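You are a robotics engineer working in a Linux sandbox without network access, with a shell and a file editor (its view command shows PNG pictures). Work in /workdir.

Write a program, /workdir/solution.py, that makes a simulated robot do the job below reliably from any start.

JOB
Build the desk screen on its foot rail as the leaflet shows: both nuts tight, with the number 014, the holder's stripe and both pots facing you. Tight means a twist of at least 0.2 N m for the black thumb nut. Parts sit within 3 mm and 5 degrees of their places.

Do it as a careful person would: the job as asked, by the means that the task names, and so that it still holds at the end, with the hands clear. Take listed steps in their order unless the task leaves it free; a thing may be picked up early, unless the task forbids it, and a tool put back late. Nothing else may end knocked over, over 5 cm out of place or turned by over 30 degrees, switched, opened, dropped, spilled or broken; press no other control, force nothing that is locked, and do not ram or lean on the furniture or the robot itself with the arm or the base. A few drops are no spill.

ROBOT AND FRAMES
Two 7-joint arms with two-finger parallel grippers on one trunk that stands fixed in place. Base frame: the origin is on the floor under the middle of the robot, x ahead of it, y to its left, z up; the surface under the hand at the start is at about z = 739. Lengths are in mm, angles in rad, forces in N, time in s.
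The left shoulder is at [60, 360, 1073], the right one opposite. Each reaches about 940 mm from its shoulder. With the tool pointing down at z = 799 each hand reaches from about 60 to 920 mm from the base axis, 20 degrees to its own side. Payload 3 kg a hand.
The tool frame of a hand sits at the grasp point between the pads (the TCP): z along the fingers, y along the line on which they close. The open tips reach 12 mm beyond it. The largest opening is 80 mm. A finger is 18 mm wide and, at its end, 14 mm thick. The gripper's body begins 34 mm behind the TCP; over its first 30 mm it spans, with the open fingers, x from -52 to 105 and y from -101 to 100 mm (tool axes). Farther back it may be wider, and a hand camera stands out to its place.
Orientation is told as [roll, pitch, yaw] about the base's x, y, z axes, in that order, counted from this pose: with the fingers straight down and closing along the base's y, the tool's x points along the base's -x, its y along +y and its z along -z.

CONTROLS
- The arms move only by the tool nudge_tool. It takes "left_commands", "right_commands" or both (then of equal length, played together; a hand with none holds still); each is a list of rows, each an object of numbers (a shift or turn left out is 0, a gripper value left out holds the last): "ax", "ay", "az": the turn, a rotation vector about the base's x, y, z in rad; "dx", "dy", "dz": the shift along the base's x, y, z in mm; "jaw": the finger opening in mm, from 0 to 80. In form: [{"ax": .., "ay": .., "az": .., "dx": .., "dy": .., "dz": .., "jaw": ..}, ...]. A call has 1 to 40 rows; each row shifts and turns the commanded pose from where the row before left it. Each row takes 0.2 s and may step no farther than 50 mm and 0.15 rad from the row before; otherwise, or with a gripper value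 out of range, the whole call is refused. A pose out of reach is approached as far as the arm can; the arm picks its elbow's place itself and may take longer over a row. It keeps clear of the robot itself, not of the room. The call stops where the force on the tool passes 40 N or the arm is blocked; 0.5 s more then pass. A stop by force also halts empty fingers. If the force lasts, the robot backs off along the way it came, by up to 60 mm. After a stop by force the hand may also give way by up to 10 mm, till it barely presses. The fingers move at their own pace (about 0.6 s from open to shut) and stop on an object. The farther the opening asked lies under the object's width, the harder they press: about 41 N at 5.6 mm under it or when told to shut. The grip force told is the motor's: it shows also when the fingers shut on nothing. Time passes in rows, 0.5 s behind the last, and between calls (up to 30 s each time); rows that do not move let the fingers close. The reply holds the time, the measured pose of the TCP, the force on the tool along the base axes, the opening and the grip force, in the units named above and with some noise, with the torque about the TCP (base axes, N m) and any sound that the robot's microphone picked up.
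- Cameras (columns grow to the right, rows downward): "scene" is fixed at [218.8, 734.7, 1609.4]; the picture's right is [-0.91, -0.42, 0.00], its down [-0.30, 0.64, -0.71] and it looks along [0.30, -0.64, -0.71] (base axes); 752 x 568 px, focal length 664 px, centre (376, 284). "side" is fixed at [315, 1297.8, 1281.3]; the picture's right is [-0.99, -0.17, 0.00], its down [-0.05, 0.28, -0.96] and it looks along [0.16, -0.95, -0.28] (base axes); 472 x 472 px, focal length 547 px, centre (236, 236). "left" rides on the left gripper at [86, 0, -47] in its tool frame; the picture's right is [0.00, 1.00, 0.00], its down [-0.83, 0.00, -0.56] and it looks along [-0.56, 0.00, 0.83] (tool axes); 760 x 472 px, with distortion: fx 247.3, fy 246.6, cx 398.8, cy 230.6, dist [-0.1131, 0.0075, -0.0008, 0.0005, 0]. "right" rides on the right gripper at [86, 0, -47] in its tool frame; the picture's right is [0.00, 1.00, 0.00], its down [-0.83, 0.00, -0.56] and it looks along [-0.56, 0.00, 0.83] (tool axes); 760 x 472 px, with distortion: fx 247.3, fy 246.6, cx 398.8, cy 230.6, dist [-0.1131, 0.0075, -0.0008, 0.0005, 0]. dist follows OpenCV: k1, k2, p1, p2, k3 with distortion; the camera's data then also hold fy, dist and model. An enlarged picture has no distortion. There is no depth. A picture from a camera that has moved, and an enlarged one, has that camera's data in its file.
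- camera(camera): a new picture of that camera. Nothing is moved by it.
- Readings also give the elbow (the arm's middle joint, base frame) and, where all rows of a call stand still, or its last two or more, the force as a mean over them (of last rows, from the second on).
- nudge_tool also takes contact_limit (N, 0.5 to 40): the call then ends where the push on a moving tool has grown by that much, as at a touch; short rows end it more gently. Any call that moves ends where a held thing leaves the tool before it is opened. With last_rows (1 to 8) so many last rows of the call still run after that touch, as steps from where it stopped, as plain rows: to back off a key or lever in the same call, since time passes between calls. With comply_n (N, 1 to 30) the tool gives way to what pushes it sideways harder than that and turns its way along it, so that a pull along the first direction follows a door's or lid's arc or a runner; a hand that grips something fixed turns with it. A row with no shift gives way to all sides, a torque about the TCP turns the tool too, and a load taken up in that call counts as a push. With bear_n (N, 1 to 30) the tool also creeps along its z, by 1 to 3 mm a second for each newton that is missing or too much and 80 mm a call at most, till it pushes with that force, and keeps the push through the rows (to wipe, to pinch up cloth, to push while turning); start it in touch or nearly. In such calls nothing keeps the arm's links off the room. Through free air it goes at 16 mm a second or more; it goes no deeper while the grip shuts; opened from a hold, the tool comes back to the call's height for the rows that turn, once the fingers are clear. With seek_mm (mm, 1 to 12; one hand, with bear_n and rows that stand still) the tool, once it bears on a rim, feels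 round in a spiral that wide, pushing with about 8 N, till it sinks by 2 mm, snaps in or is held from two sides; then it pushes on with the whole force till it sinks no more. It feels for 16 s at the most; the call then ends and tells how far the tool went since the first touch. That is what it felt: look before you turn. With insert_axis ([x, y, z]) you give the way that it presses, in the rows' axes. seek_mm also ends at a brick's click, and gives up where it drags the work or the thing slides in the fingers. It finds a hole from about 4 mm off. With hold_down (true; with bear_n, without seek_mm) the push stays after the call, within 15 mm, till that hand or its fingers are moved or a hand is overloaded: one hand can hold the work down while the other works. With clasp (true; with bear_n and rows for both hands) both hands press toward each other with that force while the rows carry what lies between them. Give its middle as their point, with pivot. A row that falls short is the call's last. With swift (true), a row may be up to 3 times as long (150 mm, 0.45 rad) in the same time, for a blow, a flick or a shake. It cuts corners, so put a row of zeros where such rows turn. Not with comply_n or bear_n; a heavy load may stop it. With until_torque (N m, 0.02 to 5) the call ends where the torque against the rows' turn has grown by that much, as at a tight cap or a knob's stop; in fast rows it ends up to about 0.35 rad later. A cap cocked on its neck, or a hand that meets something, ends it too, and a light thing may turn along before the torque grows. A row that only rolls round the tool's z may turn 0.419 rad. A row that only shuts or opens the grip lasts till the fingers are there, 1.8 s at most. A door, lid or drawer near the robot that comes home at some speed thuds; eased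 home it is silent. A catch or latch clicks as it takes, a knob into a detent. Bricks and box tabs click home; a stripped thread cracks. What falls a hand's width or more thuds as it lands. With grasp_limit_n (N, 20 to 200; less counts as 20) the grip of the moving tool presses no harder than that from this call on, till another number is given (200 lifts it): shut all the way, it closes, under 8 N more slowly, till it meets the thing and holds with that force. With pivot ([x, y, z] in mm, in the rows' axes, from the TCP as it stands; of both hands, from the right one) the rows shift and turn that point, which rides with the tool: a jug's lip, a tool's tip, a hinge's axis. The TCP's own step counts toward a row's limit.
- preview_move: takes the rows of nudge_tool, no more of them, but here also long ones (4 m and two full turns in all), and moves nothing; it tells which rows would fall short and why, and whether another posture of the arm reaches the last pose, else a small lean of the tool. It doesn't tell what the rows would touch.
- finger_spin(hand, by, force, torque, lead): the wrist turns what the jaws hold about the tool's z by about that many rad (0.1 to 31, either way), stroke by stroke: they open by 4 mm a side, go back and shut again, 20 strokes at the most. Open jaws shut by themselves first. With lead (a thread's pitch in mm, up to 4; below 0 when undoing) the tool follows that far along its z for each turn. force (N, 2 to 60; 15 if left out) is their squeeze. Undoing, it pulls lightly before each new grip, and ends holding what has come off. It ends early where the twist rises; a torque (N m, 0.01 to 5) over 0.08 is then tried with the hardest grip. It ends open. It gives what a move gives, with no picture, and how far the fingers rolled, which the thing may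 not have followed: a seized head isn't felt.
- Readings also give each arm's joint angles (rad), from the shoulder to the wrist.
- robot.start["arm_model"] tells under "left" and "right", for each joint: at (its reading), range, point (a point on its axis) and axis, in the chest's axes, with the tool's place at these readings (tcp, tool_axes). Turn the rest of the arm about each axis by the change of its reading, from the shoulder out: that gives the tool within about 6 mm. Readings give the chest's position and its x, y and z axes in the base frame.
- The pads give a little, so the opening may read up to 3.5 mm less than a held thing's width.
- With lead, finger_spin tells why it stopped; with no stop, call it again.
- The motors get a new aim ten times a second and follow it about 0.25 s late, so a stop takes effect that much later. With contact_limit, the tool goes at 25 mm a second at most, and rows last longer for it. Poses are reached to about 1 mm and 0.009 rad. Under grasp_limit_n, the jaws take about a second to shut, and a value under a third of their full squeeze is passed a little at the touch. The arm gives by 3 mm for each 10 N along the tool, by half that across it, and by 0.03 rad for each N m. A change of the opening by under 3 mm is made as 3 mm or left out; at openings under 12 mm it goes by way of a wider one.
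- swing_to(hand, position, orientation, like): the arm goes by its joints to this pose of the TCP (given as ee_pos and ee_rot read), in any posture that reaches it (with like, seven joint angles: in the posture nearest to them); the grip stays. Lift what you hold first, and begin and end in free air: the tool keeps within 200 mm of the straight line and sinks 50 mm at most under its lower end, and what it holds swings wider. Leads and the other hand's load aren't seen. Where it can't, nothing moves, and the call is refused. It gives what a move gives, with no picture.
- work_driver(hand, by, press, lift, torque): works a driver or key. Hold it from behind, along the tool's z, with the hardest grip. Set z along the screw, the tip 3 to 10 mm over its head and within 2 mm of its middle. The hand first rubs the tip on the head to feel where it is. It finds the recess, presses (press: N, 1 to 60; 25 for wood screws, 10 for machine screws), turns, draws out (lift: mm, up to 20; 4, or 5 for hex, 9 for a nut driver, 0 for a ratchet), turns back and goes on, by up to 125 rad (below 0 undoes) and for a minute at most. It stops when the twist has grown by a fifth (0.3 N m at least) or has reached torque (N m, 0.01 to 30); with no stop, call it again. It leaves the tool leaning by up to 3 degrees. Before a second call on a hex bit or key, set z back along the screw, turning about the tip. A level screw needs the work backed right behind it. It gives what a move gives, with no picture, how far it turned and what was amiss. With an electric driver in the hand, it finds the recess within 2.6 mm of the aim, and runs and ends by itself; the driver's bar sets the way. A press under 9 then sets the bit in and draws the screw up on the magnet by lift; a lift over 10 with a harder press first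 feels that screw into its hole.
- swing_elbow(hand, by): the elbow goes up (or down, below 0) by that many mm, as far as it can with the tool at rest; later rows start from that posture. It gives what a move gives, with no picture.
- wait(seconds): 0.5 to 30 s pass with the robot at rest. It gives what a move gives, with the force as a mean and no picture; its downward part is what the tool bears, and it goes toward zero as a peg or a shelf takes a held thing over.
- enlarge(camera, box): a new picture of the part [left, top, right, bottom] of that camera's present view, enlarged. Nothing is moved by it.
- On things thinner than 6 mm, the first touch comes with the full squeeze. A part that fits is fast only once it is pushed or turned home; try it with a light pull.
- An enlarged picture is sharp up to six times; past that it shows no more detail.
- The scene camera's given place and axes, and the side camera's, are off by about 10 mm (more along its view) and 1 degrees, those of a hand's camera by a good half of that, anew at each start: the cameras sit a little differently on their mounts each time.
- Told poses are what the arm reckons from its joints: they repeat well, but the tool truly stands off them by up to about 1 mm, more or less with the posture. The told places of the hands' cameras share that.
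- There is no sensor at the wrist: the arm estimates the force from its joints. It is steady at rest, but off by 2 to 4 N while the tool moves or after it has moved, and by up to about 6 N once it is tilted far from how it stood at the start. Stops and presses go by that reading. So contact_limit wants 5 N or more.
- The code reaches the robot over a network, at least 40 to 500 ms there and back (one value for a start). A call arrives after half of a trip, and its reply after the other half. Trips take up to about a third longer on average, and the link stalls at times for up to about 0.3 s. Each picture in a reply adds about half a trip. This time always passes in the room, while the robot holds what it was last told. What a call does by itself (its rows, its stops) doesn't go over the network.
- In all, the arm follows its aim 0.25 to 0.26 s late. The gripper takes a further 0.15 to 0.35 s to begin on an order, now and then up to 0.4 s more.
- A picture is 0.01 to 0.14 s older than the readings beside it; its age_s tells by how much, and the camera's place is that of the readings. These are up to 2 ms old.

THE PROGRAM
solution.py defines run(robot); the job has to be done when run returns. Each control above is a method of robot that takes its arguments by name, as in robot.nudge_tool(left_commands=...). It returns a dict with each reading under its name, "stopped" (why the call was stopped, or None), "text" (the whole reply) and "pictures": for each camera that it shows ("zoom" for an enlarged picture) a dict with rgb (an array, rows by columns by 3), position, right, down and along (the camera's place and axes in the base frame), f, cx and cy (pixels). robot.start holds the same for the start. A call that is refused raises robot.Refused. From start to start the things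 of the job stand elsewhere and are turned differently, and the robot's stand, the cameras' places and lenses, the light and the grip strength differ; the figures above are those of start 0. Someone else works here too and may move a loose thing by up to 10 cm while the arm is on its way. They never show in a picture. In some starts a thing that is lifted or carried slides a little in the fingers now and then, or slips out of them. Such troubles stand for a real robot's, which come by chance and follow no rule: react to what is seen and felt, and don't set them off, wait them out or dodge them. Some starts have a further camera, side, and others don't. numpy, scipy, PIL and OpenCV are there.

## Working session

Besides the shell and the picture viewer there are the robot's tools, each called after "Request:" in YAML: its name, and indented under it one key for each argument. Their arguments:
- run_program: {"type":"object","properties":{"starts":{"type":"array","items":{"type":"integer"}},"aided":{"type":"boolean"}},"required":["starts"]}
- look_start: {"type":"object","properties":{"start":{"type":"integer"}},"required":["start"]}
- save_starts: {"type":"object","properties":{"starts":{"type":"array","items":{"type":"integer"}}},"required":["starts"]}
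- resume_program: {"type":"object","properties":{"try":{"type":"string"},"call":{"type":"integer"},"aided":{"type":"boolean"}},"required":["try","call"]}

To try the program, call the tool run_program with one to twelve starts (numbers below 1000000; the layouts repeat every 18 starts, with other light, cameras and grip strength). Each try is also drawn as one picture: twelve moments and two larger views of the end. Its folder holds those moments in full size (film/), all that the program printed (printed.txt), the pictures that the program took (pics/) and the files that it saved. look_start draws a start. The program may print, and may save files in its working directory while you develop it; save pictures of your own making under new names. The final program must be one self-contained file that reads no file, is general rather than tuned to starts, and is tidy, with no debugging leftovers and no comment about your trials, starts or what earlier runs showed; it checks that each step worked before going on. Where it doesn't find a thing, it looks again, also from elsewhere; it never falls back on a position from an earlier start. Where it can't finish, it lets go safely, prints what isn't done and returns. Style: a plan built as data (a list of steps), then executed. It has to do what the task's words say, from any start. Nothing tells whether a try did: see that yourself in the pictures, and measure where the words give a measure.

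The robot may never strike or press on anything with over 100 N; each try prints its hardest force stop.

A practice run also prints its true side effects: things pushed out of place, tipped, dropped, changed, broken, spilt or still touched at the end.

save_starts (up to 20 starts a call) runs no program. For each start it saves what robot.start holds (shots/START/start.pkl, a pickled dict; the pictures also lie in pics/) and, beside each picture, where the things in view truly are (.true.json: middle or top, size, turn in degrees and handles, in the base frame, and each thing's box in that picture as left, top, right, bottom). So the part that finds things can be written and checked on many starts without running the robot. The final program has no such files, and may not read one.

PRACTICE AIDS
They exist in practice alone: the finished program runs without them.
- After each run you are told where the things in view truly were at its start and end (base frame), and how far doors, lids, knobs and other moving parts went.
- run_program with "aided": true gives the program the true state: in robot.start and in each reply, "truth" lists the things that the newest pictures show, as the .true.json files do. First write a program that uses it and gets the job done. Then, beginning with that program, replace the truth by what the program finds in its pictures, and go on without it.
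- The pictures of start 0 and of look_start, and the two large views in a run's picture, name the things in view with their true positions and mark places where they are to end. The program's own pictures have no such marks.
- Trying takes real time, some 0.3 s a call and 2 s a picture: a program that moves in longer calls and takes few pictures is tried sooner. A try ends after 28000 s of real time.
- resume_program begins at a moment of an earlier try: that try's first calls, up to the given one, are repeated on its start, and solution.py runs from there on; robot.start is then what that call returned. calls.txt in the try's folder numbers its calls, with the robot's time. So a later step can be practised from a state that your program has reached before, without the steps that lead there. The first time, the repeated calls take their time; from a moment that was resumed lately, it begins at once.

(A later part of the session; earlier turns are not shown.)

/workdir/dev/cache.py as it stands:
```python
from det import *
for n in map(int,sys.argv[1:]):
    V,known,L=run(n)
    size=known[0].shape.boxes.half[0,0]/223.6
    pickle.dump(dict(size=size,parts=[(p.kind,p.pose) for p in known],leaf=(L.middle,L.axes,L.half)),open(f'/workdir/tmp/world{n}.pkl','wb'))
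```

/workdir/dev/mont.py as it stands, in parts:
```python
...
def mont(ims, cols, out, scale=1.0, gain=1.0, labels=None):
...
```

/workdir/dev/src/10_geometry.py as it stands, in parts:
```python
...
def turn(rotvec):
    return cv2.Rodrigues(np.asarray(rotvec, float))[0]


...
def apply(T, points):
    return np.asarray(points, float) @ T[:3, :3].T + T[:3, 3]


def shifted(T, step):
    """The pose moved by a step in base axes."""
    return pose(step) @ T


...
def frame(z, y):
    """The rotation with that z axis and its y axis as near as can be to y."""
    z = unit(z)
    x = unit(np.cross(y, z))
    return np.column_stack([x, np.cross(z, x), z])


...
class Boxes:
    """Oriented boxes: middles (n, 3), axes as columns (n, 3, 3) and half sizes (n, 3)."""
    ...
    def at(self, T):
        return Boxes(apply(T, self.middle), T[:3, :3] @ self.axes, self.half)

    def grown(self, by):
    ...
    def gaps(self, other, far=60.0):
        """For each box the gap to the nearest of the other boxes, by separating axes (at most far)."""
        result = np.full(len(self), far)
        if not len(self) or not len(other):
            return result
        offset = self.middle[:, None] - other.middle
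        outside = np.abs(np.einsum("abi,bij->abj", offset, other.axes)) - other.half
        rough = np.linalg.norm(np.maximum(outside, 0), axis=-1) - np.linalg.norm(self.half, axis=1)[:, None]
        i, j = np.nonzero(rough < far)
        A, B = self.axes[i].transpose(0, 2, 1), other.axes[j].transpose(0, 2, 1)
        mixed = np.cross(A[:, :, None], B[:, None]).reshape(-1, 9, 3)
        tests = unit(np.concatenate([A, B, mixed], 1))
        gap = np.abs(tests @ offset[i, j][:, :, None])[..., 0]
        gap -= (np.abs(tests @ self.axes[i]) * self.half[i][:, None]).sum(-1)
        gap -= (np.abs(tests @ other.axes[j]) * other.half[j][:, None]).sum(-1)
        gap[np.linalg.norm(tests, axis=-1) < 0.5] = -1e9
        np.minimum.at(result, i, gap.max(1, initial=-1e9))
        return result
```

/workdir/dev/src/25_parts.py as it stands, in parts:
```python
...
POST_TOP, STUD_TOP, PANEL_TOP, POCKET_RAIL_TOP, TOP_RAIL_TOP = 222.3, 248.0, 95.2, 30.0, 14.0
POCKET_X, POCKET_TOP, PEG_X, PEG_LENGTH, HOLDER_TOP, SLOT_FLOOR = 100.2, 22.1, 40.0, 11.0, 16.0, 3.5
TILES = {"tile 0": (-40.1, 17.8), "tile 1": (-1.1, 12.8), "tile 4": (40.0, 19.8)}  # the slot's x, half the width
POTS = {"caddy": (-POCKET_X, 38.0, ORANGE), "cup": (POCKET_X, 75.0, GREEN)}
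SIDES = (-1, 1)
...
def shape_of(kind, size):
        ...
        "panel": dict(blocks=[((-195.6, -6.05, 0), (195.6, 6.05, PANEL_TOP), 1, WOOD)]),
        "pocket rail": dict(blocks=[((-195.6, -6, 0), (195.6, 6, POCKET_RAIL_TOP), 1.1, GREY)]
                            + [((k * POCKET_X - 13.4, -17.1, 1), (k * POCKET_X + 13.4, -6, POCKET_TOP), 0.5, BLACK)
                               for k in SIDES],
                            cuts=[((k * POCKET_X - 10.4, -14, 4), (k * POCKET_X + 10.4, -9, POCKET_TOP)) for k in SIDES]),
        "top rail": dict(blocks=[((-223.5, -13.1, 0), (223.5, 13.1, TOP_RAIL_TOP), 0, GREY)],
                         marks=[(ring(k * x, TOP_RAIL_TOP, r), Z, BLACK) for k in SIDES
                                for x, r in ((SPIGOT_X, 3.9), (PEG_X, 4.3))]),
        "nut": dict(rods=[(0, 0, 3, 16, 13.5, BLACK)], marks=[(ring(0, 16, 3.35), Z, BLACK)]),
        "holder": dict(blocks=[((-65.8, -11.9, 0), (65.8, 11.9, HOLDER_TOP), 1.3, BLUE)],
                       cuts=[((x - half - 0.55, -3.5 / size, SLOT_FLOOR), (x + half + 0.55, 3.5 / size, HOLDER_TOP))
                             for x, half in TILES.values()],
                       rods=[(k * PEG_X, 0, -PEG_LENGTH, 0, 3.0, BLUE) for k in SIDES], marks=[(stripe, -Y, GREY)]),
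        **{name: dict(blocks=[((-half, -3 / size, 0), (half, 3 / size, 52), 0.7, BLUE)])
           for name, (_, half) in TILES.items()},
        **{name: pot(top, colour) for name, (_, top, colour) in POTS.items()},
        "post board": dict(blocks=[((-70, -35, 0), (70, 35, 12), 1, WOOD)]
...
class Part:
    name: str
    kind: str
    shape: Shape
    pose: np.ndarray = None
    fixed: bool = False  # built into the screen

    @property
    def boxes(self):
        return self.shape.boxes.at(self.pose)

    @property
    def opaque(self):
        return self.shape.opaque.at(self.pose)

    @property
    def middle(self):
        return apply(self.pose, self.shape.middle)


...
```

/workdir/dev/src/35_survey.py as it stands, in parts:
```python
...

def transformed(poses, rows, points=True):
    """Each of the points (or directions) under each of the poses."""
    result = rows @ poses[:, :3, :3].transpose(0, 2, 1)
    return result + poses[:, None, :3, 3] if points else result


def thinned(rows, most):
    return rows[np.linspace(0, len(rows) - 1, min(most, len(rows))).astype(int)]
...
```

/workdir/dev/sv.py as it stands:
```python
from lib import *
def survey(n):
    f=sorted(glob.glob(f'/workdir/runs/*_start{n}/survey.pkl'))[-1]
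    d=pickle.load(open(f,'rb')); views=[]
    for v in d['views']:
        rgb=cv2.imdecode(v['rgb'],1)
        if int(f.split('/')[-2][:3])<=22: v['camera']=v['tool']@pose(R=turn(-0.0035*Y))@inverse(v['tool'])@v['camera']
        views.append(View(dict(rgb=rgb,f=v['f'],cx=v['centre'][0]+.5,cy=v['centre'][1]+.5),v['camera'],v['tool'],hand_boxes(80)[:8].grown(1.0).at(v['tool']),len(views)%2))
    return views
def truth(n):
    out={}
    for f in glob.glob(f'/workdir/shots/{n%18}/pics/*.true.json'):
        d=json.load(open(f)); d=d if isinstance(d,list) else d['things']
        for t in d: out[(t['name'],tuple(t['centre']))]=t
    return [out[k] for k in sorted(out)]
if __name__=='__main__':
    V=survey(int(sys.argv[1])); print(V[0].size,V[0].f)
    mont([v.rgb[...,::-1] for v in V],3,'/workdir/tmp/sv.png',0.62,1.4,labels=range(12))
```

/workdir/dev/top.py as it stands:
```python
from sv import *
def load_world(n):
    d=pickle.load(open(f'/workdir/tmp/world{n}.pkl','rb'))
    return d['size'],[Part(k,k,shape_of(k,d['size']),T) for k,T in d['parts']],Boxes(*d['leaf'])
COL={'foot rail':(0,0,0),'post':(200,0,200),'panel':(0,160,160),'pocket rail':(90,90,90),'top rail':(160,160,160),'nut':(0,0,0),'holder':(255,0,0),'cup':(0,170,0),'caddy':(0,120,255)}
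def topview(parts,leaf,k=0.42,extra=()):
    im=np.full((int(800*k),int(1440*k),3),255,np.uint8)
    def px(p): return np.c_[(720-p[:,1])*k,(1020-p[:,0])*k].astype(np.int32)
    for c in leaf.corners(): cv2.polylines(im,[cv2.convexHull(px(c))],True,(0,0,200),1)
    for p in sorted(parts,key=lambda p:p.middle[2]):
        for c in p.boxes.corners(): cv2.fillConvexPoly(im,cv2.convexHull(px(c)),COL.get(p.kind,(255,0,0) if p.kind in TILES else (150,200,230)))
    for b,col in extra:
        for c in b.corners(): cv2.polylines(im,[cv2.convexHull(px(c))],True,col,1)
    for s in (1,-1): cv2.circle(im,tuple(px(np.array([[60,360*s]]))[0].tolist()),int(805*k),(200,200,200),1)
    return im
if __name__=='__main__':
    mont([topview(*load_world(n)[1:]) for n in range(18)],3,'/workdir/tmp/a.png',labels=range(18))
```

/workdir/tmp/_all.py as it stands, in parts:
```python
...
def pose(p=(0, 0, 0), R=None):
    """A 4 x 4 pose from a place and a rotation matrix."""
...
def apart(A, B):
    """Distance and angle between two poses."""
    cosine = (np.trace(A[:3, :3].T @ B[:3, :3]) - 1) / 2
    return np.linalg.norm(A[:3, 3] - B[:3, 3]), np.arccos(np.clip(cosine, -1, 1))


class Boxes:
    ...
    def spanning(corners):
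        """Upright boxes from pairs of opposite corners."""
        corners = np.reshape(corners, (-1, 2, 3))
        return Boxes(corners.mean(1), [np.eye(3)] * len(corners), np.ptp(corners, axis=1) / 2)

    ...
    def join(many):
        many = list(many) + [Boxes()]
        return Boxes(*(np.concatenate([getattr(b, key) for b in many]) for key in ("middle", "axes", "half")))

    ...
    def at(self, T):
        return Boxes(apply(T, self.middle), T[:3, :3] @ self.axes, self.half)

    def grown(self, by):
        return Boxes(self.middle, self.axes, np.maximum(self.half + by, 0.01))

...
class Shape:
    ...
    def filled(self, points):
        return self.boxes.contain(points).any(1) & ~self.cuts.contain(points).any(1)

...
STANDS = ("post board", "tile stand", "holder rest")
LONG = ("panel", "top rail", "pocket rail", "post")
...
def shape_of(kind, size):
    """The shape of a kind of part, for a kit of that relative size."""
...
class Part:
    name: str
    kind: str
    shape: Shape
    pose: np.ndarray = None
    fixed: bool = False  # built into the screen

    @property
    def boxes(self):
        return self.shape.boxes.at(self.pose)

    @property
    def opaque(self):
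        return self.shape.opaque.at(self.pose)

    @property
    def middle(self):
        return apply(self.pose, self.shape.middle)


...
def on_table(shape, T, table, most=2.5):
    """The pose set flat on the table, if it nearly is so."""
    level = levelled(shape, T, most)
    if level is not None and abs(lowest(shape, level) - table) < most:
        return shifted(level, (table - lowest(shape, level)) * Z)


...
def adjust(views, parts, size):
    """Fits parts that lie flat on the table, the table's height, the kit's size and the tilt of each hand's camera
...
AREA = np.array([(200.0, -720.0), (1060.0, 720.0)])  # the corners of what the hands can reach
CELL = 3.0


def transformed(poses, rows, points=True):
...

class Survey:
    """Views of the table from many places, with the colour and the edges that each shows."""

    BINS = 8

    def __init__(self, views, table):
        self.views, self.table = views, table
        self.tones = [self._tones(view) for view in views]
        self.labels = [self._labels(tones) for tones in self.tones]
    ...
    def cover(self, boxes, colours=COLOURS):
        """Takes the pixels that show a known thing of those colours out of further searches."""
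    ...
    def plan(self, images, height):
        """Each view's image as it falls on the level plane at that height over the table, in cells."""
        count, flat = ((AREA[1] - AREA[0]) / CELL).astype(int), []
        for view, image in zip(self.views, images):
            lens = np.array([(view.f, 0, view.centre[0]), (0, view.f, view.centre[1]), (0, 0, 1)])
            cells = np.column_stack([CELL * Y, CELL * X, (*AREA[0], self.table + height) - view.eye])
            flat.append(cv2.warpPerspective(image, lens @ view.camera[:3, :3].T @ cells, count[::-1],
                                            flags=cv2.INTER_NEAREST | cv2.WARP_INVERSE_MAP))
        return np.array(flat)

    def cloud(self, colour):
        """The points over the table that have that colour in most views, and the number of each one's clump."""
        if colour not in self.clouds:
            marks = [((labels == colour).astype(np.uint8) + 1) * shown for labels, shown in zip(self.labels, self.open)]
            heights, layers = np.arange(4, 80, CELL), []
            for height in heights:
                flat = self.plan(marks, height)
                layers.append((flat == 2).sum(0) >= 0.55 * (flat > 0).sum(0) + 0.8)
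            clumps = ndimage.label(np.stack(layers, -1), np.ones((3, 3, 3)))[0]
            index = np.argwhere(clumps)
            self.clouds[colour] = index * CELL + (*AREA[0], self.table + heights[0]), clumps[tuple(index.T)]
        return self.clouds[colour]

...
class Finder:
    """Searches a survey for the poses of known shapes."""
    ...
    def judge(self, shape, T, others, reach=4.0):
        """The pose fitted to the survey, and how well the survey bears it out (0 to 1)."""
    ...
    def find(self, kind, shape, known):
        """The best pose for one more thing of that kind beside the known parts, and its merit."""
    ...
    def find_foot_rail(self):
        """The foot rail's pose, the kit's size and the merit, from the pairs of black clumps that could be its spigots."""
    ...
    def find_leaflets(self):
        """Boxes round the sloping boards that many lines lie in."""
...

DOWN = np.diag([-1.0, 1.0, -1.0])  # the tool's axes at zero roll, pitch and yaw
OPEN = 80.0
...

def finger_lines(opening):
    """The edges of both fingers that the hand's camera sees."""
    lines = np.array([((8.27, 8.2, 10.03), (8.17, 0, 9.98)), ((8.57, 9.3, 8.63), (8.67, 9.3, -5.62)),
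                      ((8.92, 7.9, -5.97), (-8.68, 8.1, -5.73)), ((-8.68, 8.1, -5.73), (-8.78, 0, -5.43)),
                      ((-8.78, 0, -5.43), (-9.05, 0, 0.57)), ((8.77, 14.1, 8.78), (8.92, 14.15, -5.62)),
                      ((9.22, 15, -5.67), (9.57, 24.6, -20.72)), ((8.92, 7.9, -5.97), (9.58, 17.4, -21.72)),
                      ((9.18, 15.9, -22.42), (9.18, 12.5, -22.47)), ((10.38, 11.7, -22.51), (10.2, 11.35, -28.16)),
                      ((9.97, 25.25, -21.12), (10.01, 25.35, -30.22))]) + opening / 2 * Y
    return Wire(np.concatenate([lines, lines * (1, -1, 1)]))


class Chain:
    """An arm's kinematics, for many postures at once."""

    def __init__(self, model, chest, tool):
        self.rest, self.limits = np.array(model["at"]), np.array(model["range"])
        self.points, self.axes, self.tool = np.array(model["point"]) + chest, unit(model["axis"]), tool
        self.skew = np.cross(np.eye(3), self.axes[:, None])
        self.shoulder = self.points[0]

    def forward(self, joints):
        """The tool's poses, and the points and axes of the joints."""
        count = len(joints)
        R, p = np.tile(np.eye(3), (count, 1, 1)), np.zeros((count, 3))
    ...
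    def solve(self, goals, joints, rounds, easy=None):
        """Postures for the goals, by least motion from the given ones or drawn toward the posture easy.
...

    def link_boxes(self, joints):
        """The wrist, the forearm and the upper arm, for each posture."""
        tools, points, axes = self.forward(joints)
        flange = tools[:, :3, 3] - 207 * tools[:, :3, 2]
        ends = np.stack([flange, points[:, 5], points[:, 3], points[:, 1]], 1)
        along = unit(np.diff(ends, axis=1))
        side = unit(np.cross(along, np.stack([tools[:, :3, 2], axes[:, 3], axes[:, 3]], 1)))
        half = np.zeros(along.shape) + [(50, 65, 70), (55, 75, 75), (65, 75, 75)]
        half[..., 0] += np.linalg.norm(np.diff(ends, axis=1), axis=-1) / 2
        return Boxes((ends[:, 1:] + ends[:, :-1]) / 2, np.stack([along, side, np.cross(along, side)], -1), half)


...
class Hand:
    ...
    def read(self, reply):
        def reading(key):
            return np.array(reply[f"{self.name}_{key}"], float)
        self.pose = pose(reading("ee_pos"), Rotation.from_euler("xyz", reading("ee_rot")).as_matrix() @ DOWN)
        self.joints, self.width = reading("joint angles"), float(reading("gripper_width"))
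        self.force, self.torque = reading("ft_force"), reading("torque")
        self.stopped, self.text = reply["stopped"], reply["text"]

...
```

View /workdir/tmp/a.png

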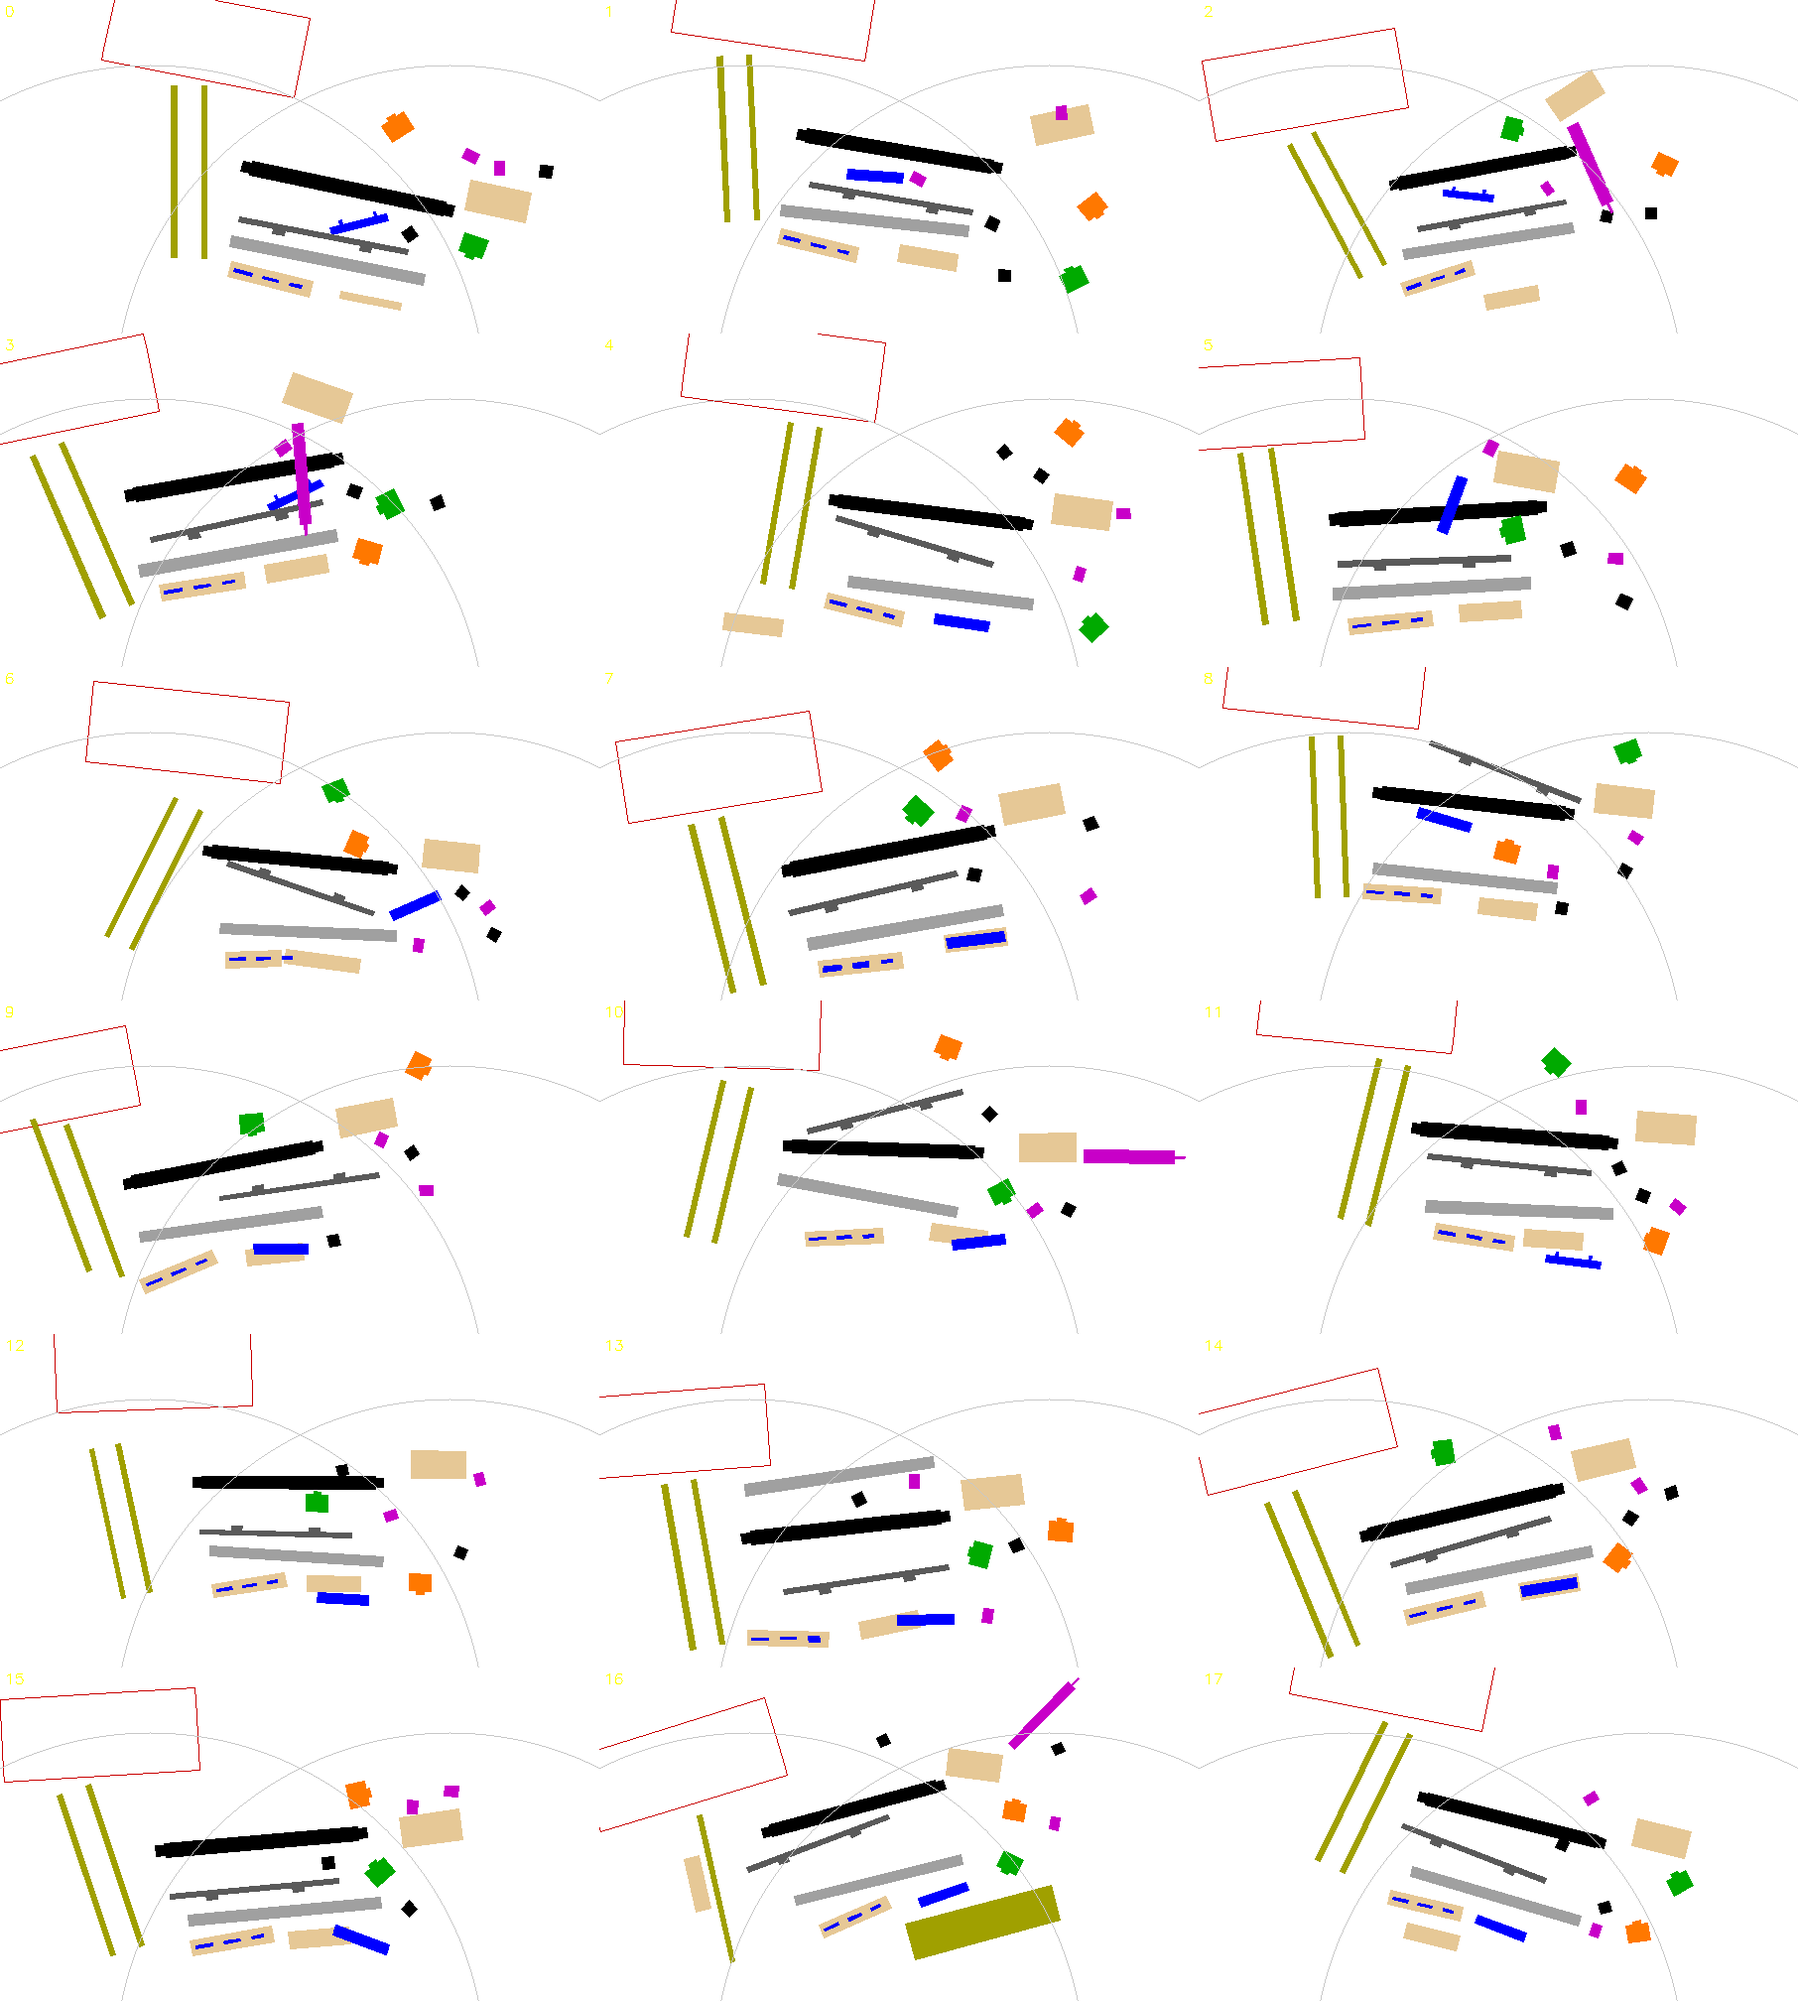

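```bash
cd /workdir/dev
cat > t.py <<'P'
from top import *
ims=[]
for n in (0,7,10,16,9,13):
    size,parts,L=load_world(n); V=survey(n); S=Survey(V,parts[0].pose[2,3]); S.cover(L)
    for p in parts: S.cover(p.boxes)
    fl=S.plan([np.dstack([t,o.astype(np.float32)]) for t,o in zip(S.tones,S.open)],0)
    t=np.ma.median(np.ma.masked_array(fl[...,:3],np.repeat(fl[...,3:]==0,3,-1)),0)
    im=np.clip(np.exp(t.filled(-9))*150,0,255).astype(np.uint8); im[t.mask[...,0]]=(255,0,255)
    ims.append(im[::-1,::-1,::-1].copy())
mont(ims,3,'/workdir/tmp/a.png',1.25)
P
python3 t.py; python3 - <<'P'
import pickle,numpy as np
s=pickle.load(open('/workdir/shots/0/start.pkl','rb'))
print(s['arm_model']['left'])
P
```

```text
{'at': [0.38572, -0.06562, 0.10769, 2.03121, 0.00785, 1.1767, 0.49061], 'range': [[-2.86234, 2.86234], [-1.72788, 1.72788], [-2.86234, 2.86234], [0.10472, 3.03687], [-2.86234, 2.86234], [-0.57596, 3.12414], [-3.64774, 2.07694]], 'point': [[60.0, 360.0, 0.0], [60.0, 360.0, 0.0], [40.8, 367.8, 315.3], [113.3, 328.8, 320.7], [453.6, 146.4, 249.0], [453.6, 146.4, 249.0], [531.2, 105.0, 141.9]], 'axis': [[0.0, 0.0, -1.0], [0.3763, 0.9265, 0.0], [0.0608, -0.0247, -0.9978], [0.4735, 0.8808, 0.0071], [-0.8142, 0.4346, 0.385], [0.4708, 0.8822, -0.0003], [0.001, -0.0002, 1.0]], 'slides': [False, False, False, False, False, False, False], 'tcp': [531.1, 105.0, 41.9], 'tool_axes': [[-1.0, -0.0005, 0.001], [-0.0005, 1.0, 0.0002], [-0.001, 0.0002, -1.0]]}
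```

View /workdir/tmp/a.png

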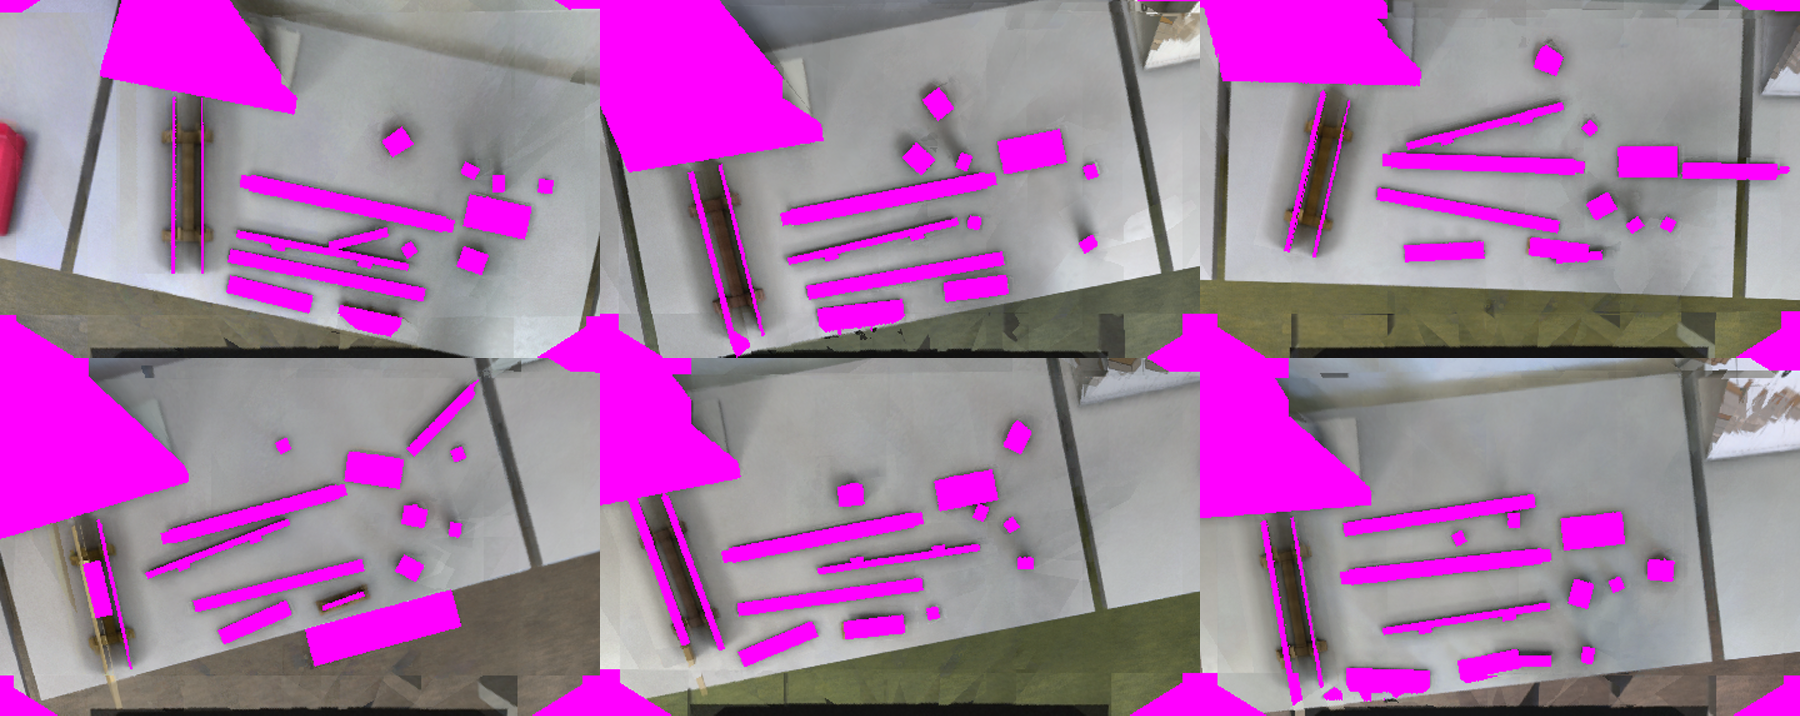

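```bash
cd /workdir/dev; cp -r src ../tmp/src_ctx3; python3 - <<'P'
import re
def sub(f,a,b,n=1):
    s=open(f).read(); assert s.count(a)>=1,(f,a); open(f,'w').write(s.replace(a,b,n))
g='src/10_geometry.py'
sub(g,'''def shifted(T, step):''','''def transformed(poses, rows, points=True):
    """Each of the points (or directions) under each of the poses."""
    result = rows @ poses[:, :3, :3].transpose(0, 2, 1)
    return result + poses[:, None, :3, 3] if points else result


def shifted(T, step):''')
sub(g,'''        return Boxes(apply(T, self.middle), T[:3, :3] @ self.axes, self.half)
''','''        """The boxes under a pose, or under each of many poses."""
        T = np.reshape(T, (-1, 4, 4))
        return Boxes(transformed(T, self.middle), T[:, None, :3, :3] @ self.axes, np.tile(self.half, (len(T), 1)))
''')
sub(g,'''            return result
        offset =''','''            return result
        if len(self) > 3000:
            return np.concatenate([self[k:k + 3000].gaps(other, far) for k in range(0, len(self), 3000)])
        offset =''')
sub(g,'''np.abs(np.einsum("abi,bij->abj", offset, other.axes)) - other.half''','''np.abs(offset.transpose(1, 0, 2) @ other.axes).transpose(1, 0, 2) - other.half''')
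sub('src/35_survey.py','''def transformed(poses, rows, points=True):
    """Each of the points (or directions) under each of the poses."""
    result = rows @ poses[:, :3, :3].transpose(0, 2, 1)
    return result + poses[:, None, :3, 3] if points else result


''','')
p='src/25_parts.py'
sub(p,'''rods=[(0, 0, 3, 16, 13.5, BLACK)], marks''','''rods=[(0, 0, 3.5, 16, 13.5, BLACK), (0, 0, 0, 3.5, 7, BLACK)], marks''')
sub(p,'''    fixed: bool = False  # built into the screen
''','''    merit: float = 0.0   # how well the last survey bore it out
    fixed: bool = False  # built into the screen
''')
P
cat > src/27_grips.py <<'P'
# ---------------------------------------------------------------- grips

def pinches(kind, size):
    """Where the pads can take a kind of part: (closing axis, width, the points between the pads, cost)."""
    if kind == "post":
        spots = [z * Z for z in (214, 217, 195, 150, 110, 60, 15)]
        return [(Y, 24, spots, 0), (X, 32, spots[2:], 0.6)]
    if kind == "nut":
        return [(turn(k * np.pi / 6 * Z)[0], 27, [11 * Z], 0) for k in range(6)] + [(Z, 16, [8 * Z], 1)]
    if kind in TILES:
        spots = [z * Z for z in (40, 26, 12)]
        return [(Y, 6 / size, spots, 0), (X, 2 * TILES[kind][1], spots, 1)]
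    if kind in POTS:
        z = POTS[kind][1] - 11
        return [(X, 56, [(0, -12, z), (0, 0, z)], 0), (Y, 52, [(0, 4, z)], 0.6), (Y, 2.7, [(0, -20.65, z)], 1.5),
                (X, 2.7, [(k * 26.65, 0, z) for k in SIDES], 1.5)]
    width, height, z, places = {"panel": (12.1, PANEL_TOP, 77, (45, 90, 160)), "holder": (23.8, HOLDER_TOP, 8, (22, 56)),
                                "pocket rail": (12, POCKET_RAIL_TOP, 19, (35, 68, 150)),
                                "top rail": (26.2, TOP_RAIL_TOP, 7, (45, 90, 160))}[kind]
    spots = [(x, 0, z) for x in (0, *places, *-np.array(places))]
    return [(Y, width, spots, 0)] + [(Z, height, [(x, 0, height / 2) for x, _, _ in spots], 0.3)] * (height < 60)


class Grips:
    """The ways to hold a part: the tool's poses in its frame, the widths between the pads and what each costs."""

    PAD, PAD_AHEAD = 9.0, 3.0  # half a pad's side, and how far its middle lies beyond the TCP

    def __init__(self, kind, shape, size):
        rows, half = [], shape.boxes.half[0]
        spare = np.clip(0.4 * half, 1.2, 3.5) * (kind != "nut")
        for axis, width, spots, cost in pinches(kind, size):
            for spot, angle, side in itertools.product(size * np.array(spots), np.arange(16) * np.pi / 8, SIDES):
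                way = turn(angle * axis) @ (X if axis[2] else Z)
                toward = np.sign(way) * (np.abs(way) > 0.6)
                beyond = (spot - shape.middle) * toward + self.PAD * (abs(np.cos(angle)) + abs(np.sin(angle))) - half + spare
                spot = spot - toward * np.maximum(beyond, 0)
                lever = np.linalg.norm((spot - shape.middle)[:2 if kind == "post" else 1])
                rows.append((pose(spot - self.PAD_AHEAD * way, frame(way, side * axis)), size * width,
                             cost + lever / 60 + (size * spots[0][2] - spot[2]) ** 2 / 1e4))
        tools, widths, costs = map(np.array, zip(*rows))
        pad = np.mgrid[-8:9:2, 0:1, -8:9:2].reshape(3, -1).T + self.PAD_AHEAD * Z
        borne = np.min([[shape.filled(apply(tool, pad + k * (width / 2 - 0.8) * Y)).mean() for k in SIDES]
                        for tool, width in zip(tools, widths)], axis=1)
        clear = hands_at(tools, widths + 5).gaps(shape.solid).reshape(len(tools), -1).min(1) > 2
        keep = clear & (borne > 0.15)
        self.tools, self.widths, self.costs = tools[keep], widths[keep], (costs + 1.5 * (1 - borne) ** 2)[keep]


def like_poses(kind, T):
    """The poses in which a part looks and fits as it does in that one."""
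    count = 12 if kind == "nut" else 2 if kind in ("post", "panel", "top rail") else 1
    return np.array([T @ pose(R=turn(2 * np.pi * k / count * Z)) for k in range(count)])
P
```

```text
(no output)
```

```bash
cd /workdir/dev; cat > ed.py <<'P'
def sub(f,a,b,n=1):
    import glob
    f=f if '/' in f or f.endswith('.py') else glob.glob(f'/workdir/dev/src/{f}*')[0]
    s=open(f).read(); assert s.count(a)>=1,(f,a); assert n!=1 or s.count(a)==1,('many',f,a); open(f,'w').write(s.replace(a,b))
def span(f,a,z,b):
    """replace from the start of a up to the start of z (z None: end)"""
    import glob
    f=f if '/' in f or f.endswith('.py') else glob.glob(f'/workdir/dev/src/{f}*')[0]
    s=open(f).read(); assert s.count(a)==1,(f,a,s.count(a)); i=s.index(a); j=len(s) if z is None else s.index(z,i+1); open(f,'w').write(s[:i]+b+s[j:])
P
python3 - <<'P'
from ed import *
span('27','class Grips','def like_poses','''class Grips:
    """The ways to hold a part: the tool's poses in its frame, the widths between the pads and what each costs."""

    PAD, PAD_AHEAD = 9.0, 3.0  # half a pad's side, and how far its middle lies beyond the TCP

    def __init__(self, kind, shape, size):
        rows, half = [], shape.boxes.half[0]
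        deepest = half - np.clip(0.4 * half, 1.2, 3.5) * (kind != "nut")
        for axis, width, spots, cost in pinches(kind, size):
            for spot, angle, side in itertools.product(size * np.array(spots), np.arange(16) * np.pi / 8, SIDES):
                way = turn(angle * axis) @ (X if axis[2] else Z)
                toward = np.sign(way) * (np.abs(way) > 0.6)
                tip = (spot - shape.middle) * toward + self.PAD * (abs(np.cos(angle)) + abs(np.sin(angle)))
                spot = spot - toward * np.maximum(tip - deepest, 0)
                rows.append((pose(spot - self.PAD_AHEAD * way, frame(way, side * axis)), size * width, cost))
        tools, widths, costs = map(np.array, zip(*rows))
        pad = np.mgrid[-8:9:2, 0:1, -8:9:2].reshape(3, -1).T + self.PAD_AHEAD * Z
        borne = np.min([[shape.filled(apply(tool, pad + k * (width / 2 - 0.8) * Y)).mean() for k in SIDES]
                        for tool, width in zip(tools, widths)], axis=1)
        keep = (borne > 0.15) & [self._clears(shape, tool, width) for tool, width in zip(tools, widths)]
        self.tools, self.widths, self.costs = tools[keep], widths[keep], (costs + 1.5 * (1 - borne) ** 2)[keep]

    @staticmethod
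    def _clears(shape, tool, width):
        hand = hand_boxes(width + 2)
        fingers = hand.middle[:FINGERS, None] + hand.half[:FINGERS, None] * np.mgrid[-1:1:5j, -1:1:3j, -1:1:5j].reshape(3, -1).T
        return not shape.filled(apply(tool, fingers.reshape(-1, 3))).any() and hand[FINGERS:].at(tool).gaps(shape.boxes).min() > 2


''')
span('40','DOWN = np','def finger_lines','')
sub('27','''# ---------------------------------------------------------------- grips
''','''# ---------------------------------------------------------------- the gripper and its grips

DOWN = np.diag([-1.0, 1.0, -1.0])  # the tool's axes at zero roll, pitch and yaw
OPEN = 80.0
FINGERS = 6  # how many of the hand's boxes are the fingers'


def pointing(yaw, pitch=0.0):
    return turn(yaw * Z) @ turn(pitch * Y) @ DOWN


def hand_boxes(opening):
    """The gripper in its tool frame: the fingers, then its body, its plug, its camera and its flange."""
    fingers = [((-half, k * (opening / 2 + inner), z0), (half, k * (opening / 2 + outer), z1)) for k in SIDES
               for half, inner, outer, z0, z1 in ((9, 0, 14.5, -6, 12), (9.5, 6, 20.5, -14, -6), (10.5, 11, 26, -34, -14))]
    return Boxes.spanning(fingers + [((-31, -102, -100), (31, 102, -34)), ((-53, -17, -80), (-31, 17, -34)),
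                                     ((31, -18, -85), (108, 18, -36)), ((-48, -62, -160), (48, 62, -100))])


def hands_at(tools, openings, swept=0.0):
    """The gripper's boxes at many poses and openings, drawn out backward by swept."""
    shut = hand_boxes(0)
    boxes = Boxes(shut.middle - swept / 2 * Z, shut.axes, shut.half + swept / 2 * Z).at(tools)
    spread = np.multiply.outer(np.broadcast_to(openings, len(tools)) / 2, np.sign(shut.middle[:, 1]))
    boxes.middle += (spread[..., None] * tools[:, None, :3, 1]).reshape(-1, 3)
    return boxes

''')
sub('40','''    """An arm's kinematics, for many postures at once."""
''','''    """An arm's kinematics, for many postures at once."""

    EASY = np.array([0, -0.1, 0, 2.0, 0, 1.2, -0.8])
''')
sub('40','''    def link_boxes(self''','''    def reach(self, goals):
        """Easy postures for the goals, and the room in each."""
        wrists = goals[:, :3, 3] - 207 * goals[:, :3, 2] - self.shoulder
        joints, room = np.tile(self.EASY, (len(goals), 1)), np.full(len(goals), -1.0)
        joints[:, 0] = self.axes[0, 2] * np.arctan2(wrists[:, 1], wrists[:, 0])
        near = np.linalg.norm(wrists, axis=1) < 815
        if near.any():
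            joints[near], room[near] = self.solve(goals[near], joints[near], 20, joints[near])
        return joints, room

    def link_boxes(self''')
P
cat > src/50_world.py <<'P'
# ---------------------------------------------------------------- what is where

KIT = ("top rail", "pocket rail", "nut", "nut", "cup", "caddy", "panel", "panel", "post", "post", "holder",
       "tile 4", "tile 0", "tile 1")  # in the order in which they are looked for
TRUNK = Boxes.spanning([(-150, -250, 0), (140, 250, 1700)])


class World:
    """The table, the foot rail and the parts, as last seen. A part that isn't found has no pose."""

    def __init__(self):
        self.table, self.size, self.foot = 739.0, 1.0, None
        self.parts, self.leaflets, self.bare = [], Boxes(), None

    @property
    def known(self):
        return [part for part in self.parts if part.pose is not None]

    @property
    def loose(self):
        return [part for part in self.known if part.kind in KIT and not part.fixed]

    def obstacles(self, without=()):
        top = Boxes.spanning([(*AREA[0] - (0, 300), self.table - 80), (*AREA[1] + 300, self.table)])
        return Boxes.join([top, TRUNK, self.leaflets.grown((25, 3, 15))] + [p.boxes for p in self.known if p not in without])

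    def screens(self, part):
        """What may hide the part."""
        return Boxes.join(other.opaque for other in self.known if other is not part)

    def take_stock(self, views):
        """Checks the loose parts in a survey's views, and searches for those that aren't where they were."""
        survey = Survey(views, self.table)
        finder, first = Finder(survey), self.foot is None
        if first and not self._find_foot_rail(finder):
            return
        survey.cover(self.leaflets)
        for part in self.known:
            if not part.fixed:
                T, merit = finder.judge(part.shape, part.pose, self.screens(part), 3.0)
                if merit < 0.7 * part.merit or apart(T, part.pose)[0] > 8:
                    part.pose = None
        for part in self.known:
            survey.cover(part.boxes, part.shape.faces[:, 6])
        for part in self.parts:
            if part.pose is None:
                T, part.merit = finder.find(part.kind, part.shape, self.known)
                if part.merit > (0.17 if part.kind in TILES else 0.28 if part.kind in LONG + STANDS else 0.2):
                    part.pose = T
                    survey.cover(part.boxes, part.shape.faces[:, 6])
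                if first and part.kind in ("pocket rail", "holder"):
                    self._adjust(survey)
        self.bare = survey.bare_table(Boxes.join(part.boxes for part in self.loose if part.kind != "panel"))

    def _find_foot_rail(self, finder):
        T, self.size, merit = finder.find_foot_rail()
        if merit > 0.25:
            self.parts = [Part(kind, shape_of(kind, self.size)) for kind in ("foot rail", *KIT, *STANDS)]
            self.foot = self.parts[0]
            self.foot.pose, self.foot.fixed, self.table = T, True, T[2, 3]
            self._adjust(finder.survey)
            self.leaflets = finder.find_leaflets()
        return self.foot is not None

    def _adjust(self, survey):
        flat = [part for part in self.known if part.kind in ("foot rail", "top rail", "pocket rail", "nut", "post")
                and on_table(part.shape, part.pose, self.table, 0.5) is not None]
        self.size = adjust(survey.views, flat, self.size)
        self.table = survey.table = self.foot.pose[2, 3]
        for part in self.parts:
            part.shape = shape_of(part.kind, self.size)
P
python3 - <<'P'
from ed import *
sub('25','''    name: str
''','')
sub('35','''class Survey:''','''def cells_of(points):
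    """The numbers of the table's cells under the points, as a pair of index arrays."""
    return tuple(np.moveaxis(np.clip((points[..., :2] - AREA[0]) / CELL, 0, CELLS - 1).round().astype(np.int32), -1, 0))


def footprint(boxes):
    """Which cells lie under the boxes."""
    under = np.zeros(CELLS, np.uint8)
    for corners in boxes.corners():
        cv2.fillConvexPoly(under, cv2.convexHull(np.column_stack(cells_of(corners)[::-1])), 1)
    return under > 0


class Survey:''')
sub('35','''CELL = 3.0
''','''CELL = 3.0
CELLS = ((AREA[1] - AREA[0]) / CELL).astype(int)
''')
sub('35','''        count, flat = ((AREA[1] - AREA[0]) / CELL).astype(int), []''','''        flat = []''')
sub('35','count[::-1]','CELLS[::-1]')
sub('35','''    def cloud(self''','''    def bare_table(self, movable):
        """Which cells show the bare table top, or lie under the movable boxes."""
        marks = [(((np.ptp(tones, axis=-1) < 0.17) & (tones.mean(-1) > -0.4)).astype(np.uint8) + 1) * shown
                 for tones, shown in zip(self.tones, self.open)]
        flat = self.plan(marks, 0)
        return ndimage.binary_closing(((flat == 2).sum(0) > (flat == 1).sum(0)) | footprint(movable.grown(8)))

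    def cloud(self''')
P
```

```text
(no output)
```

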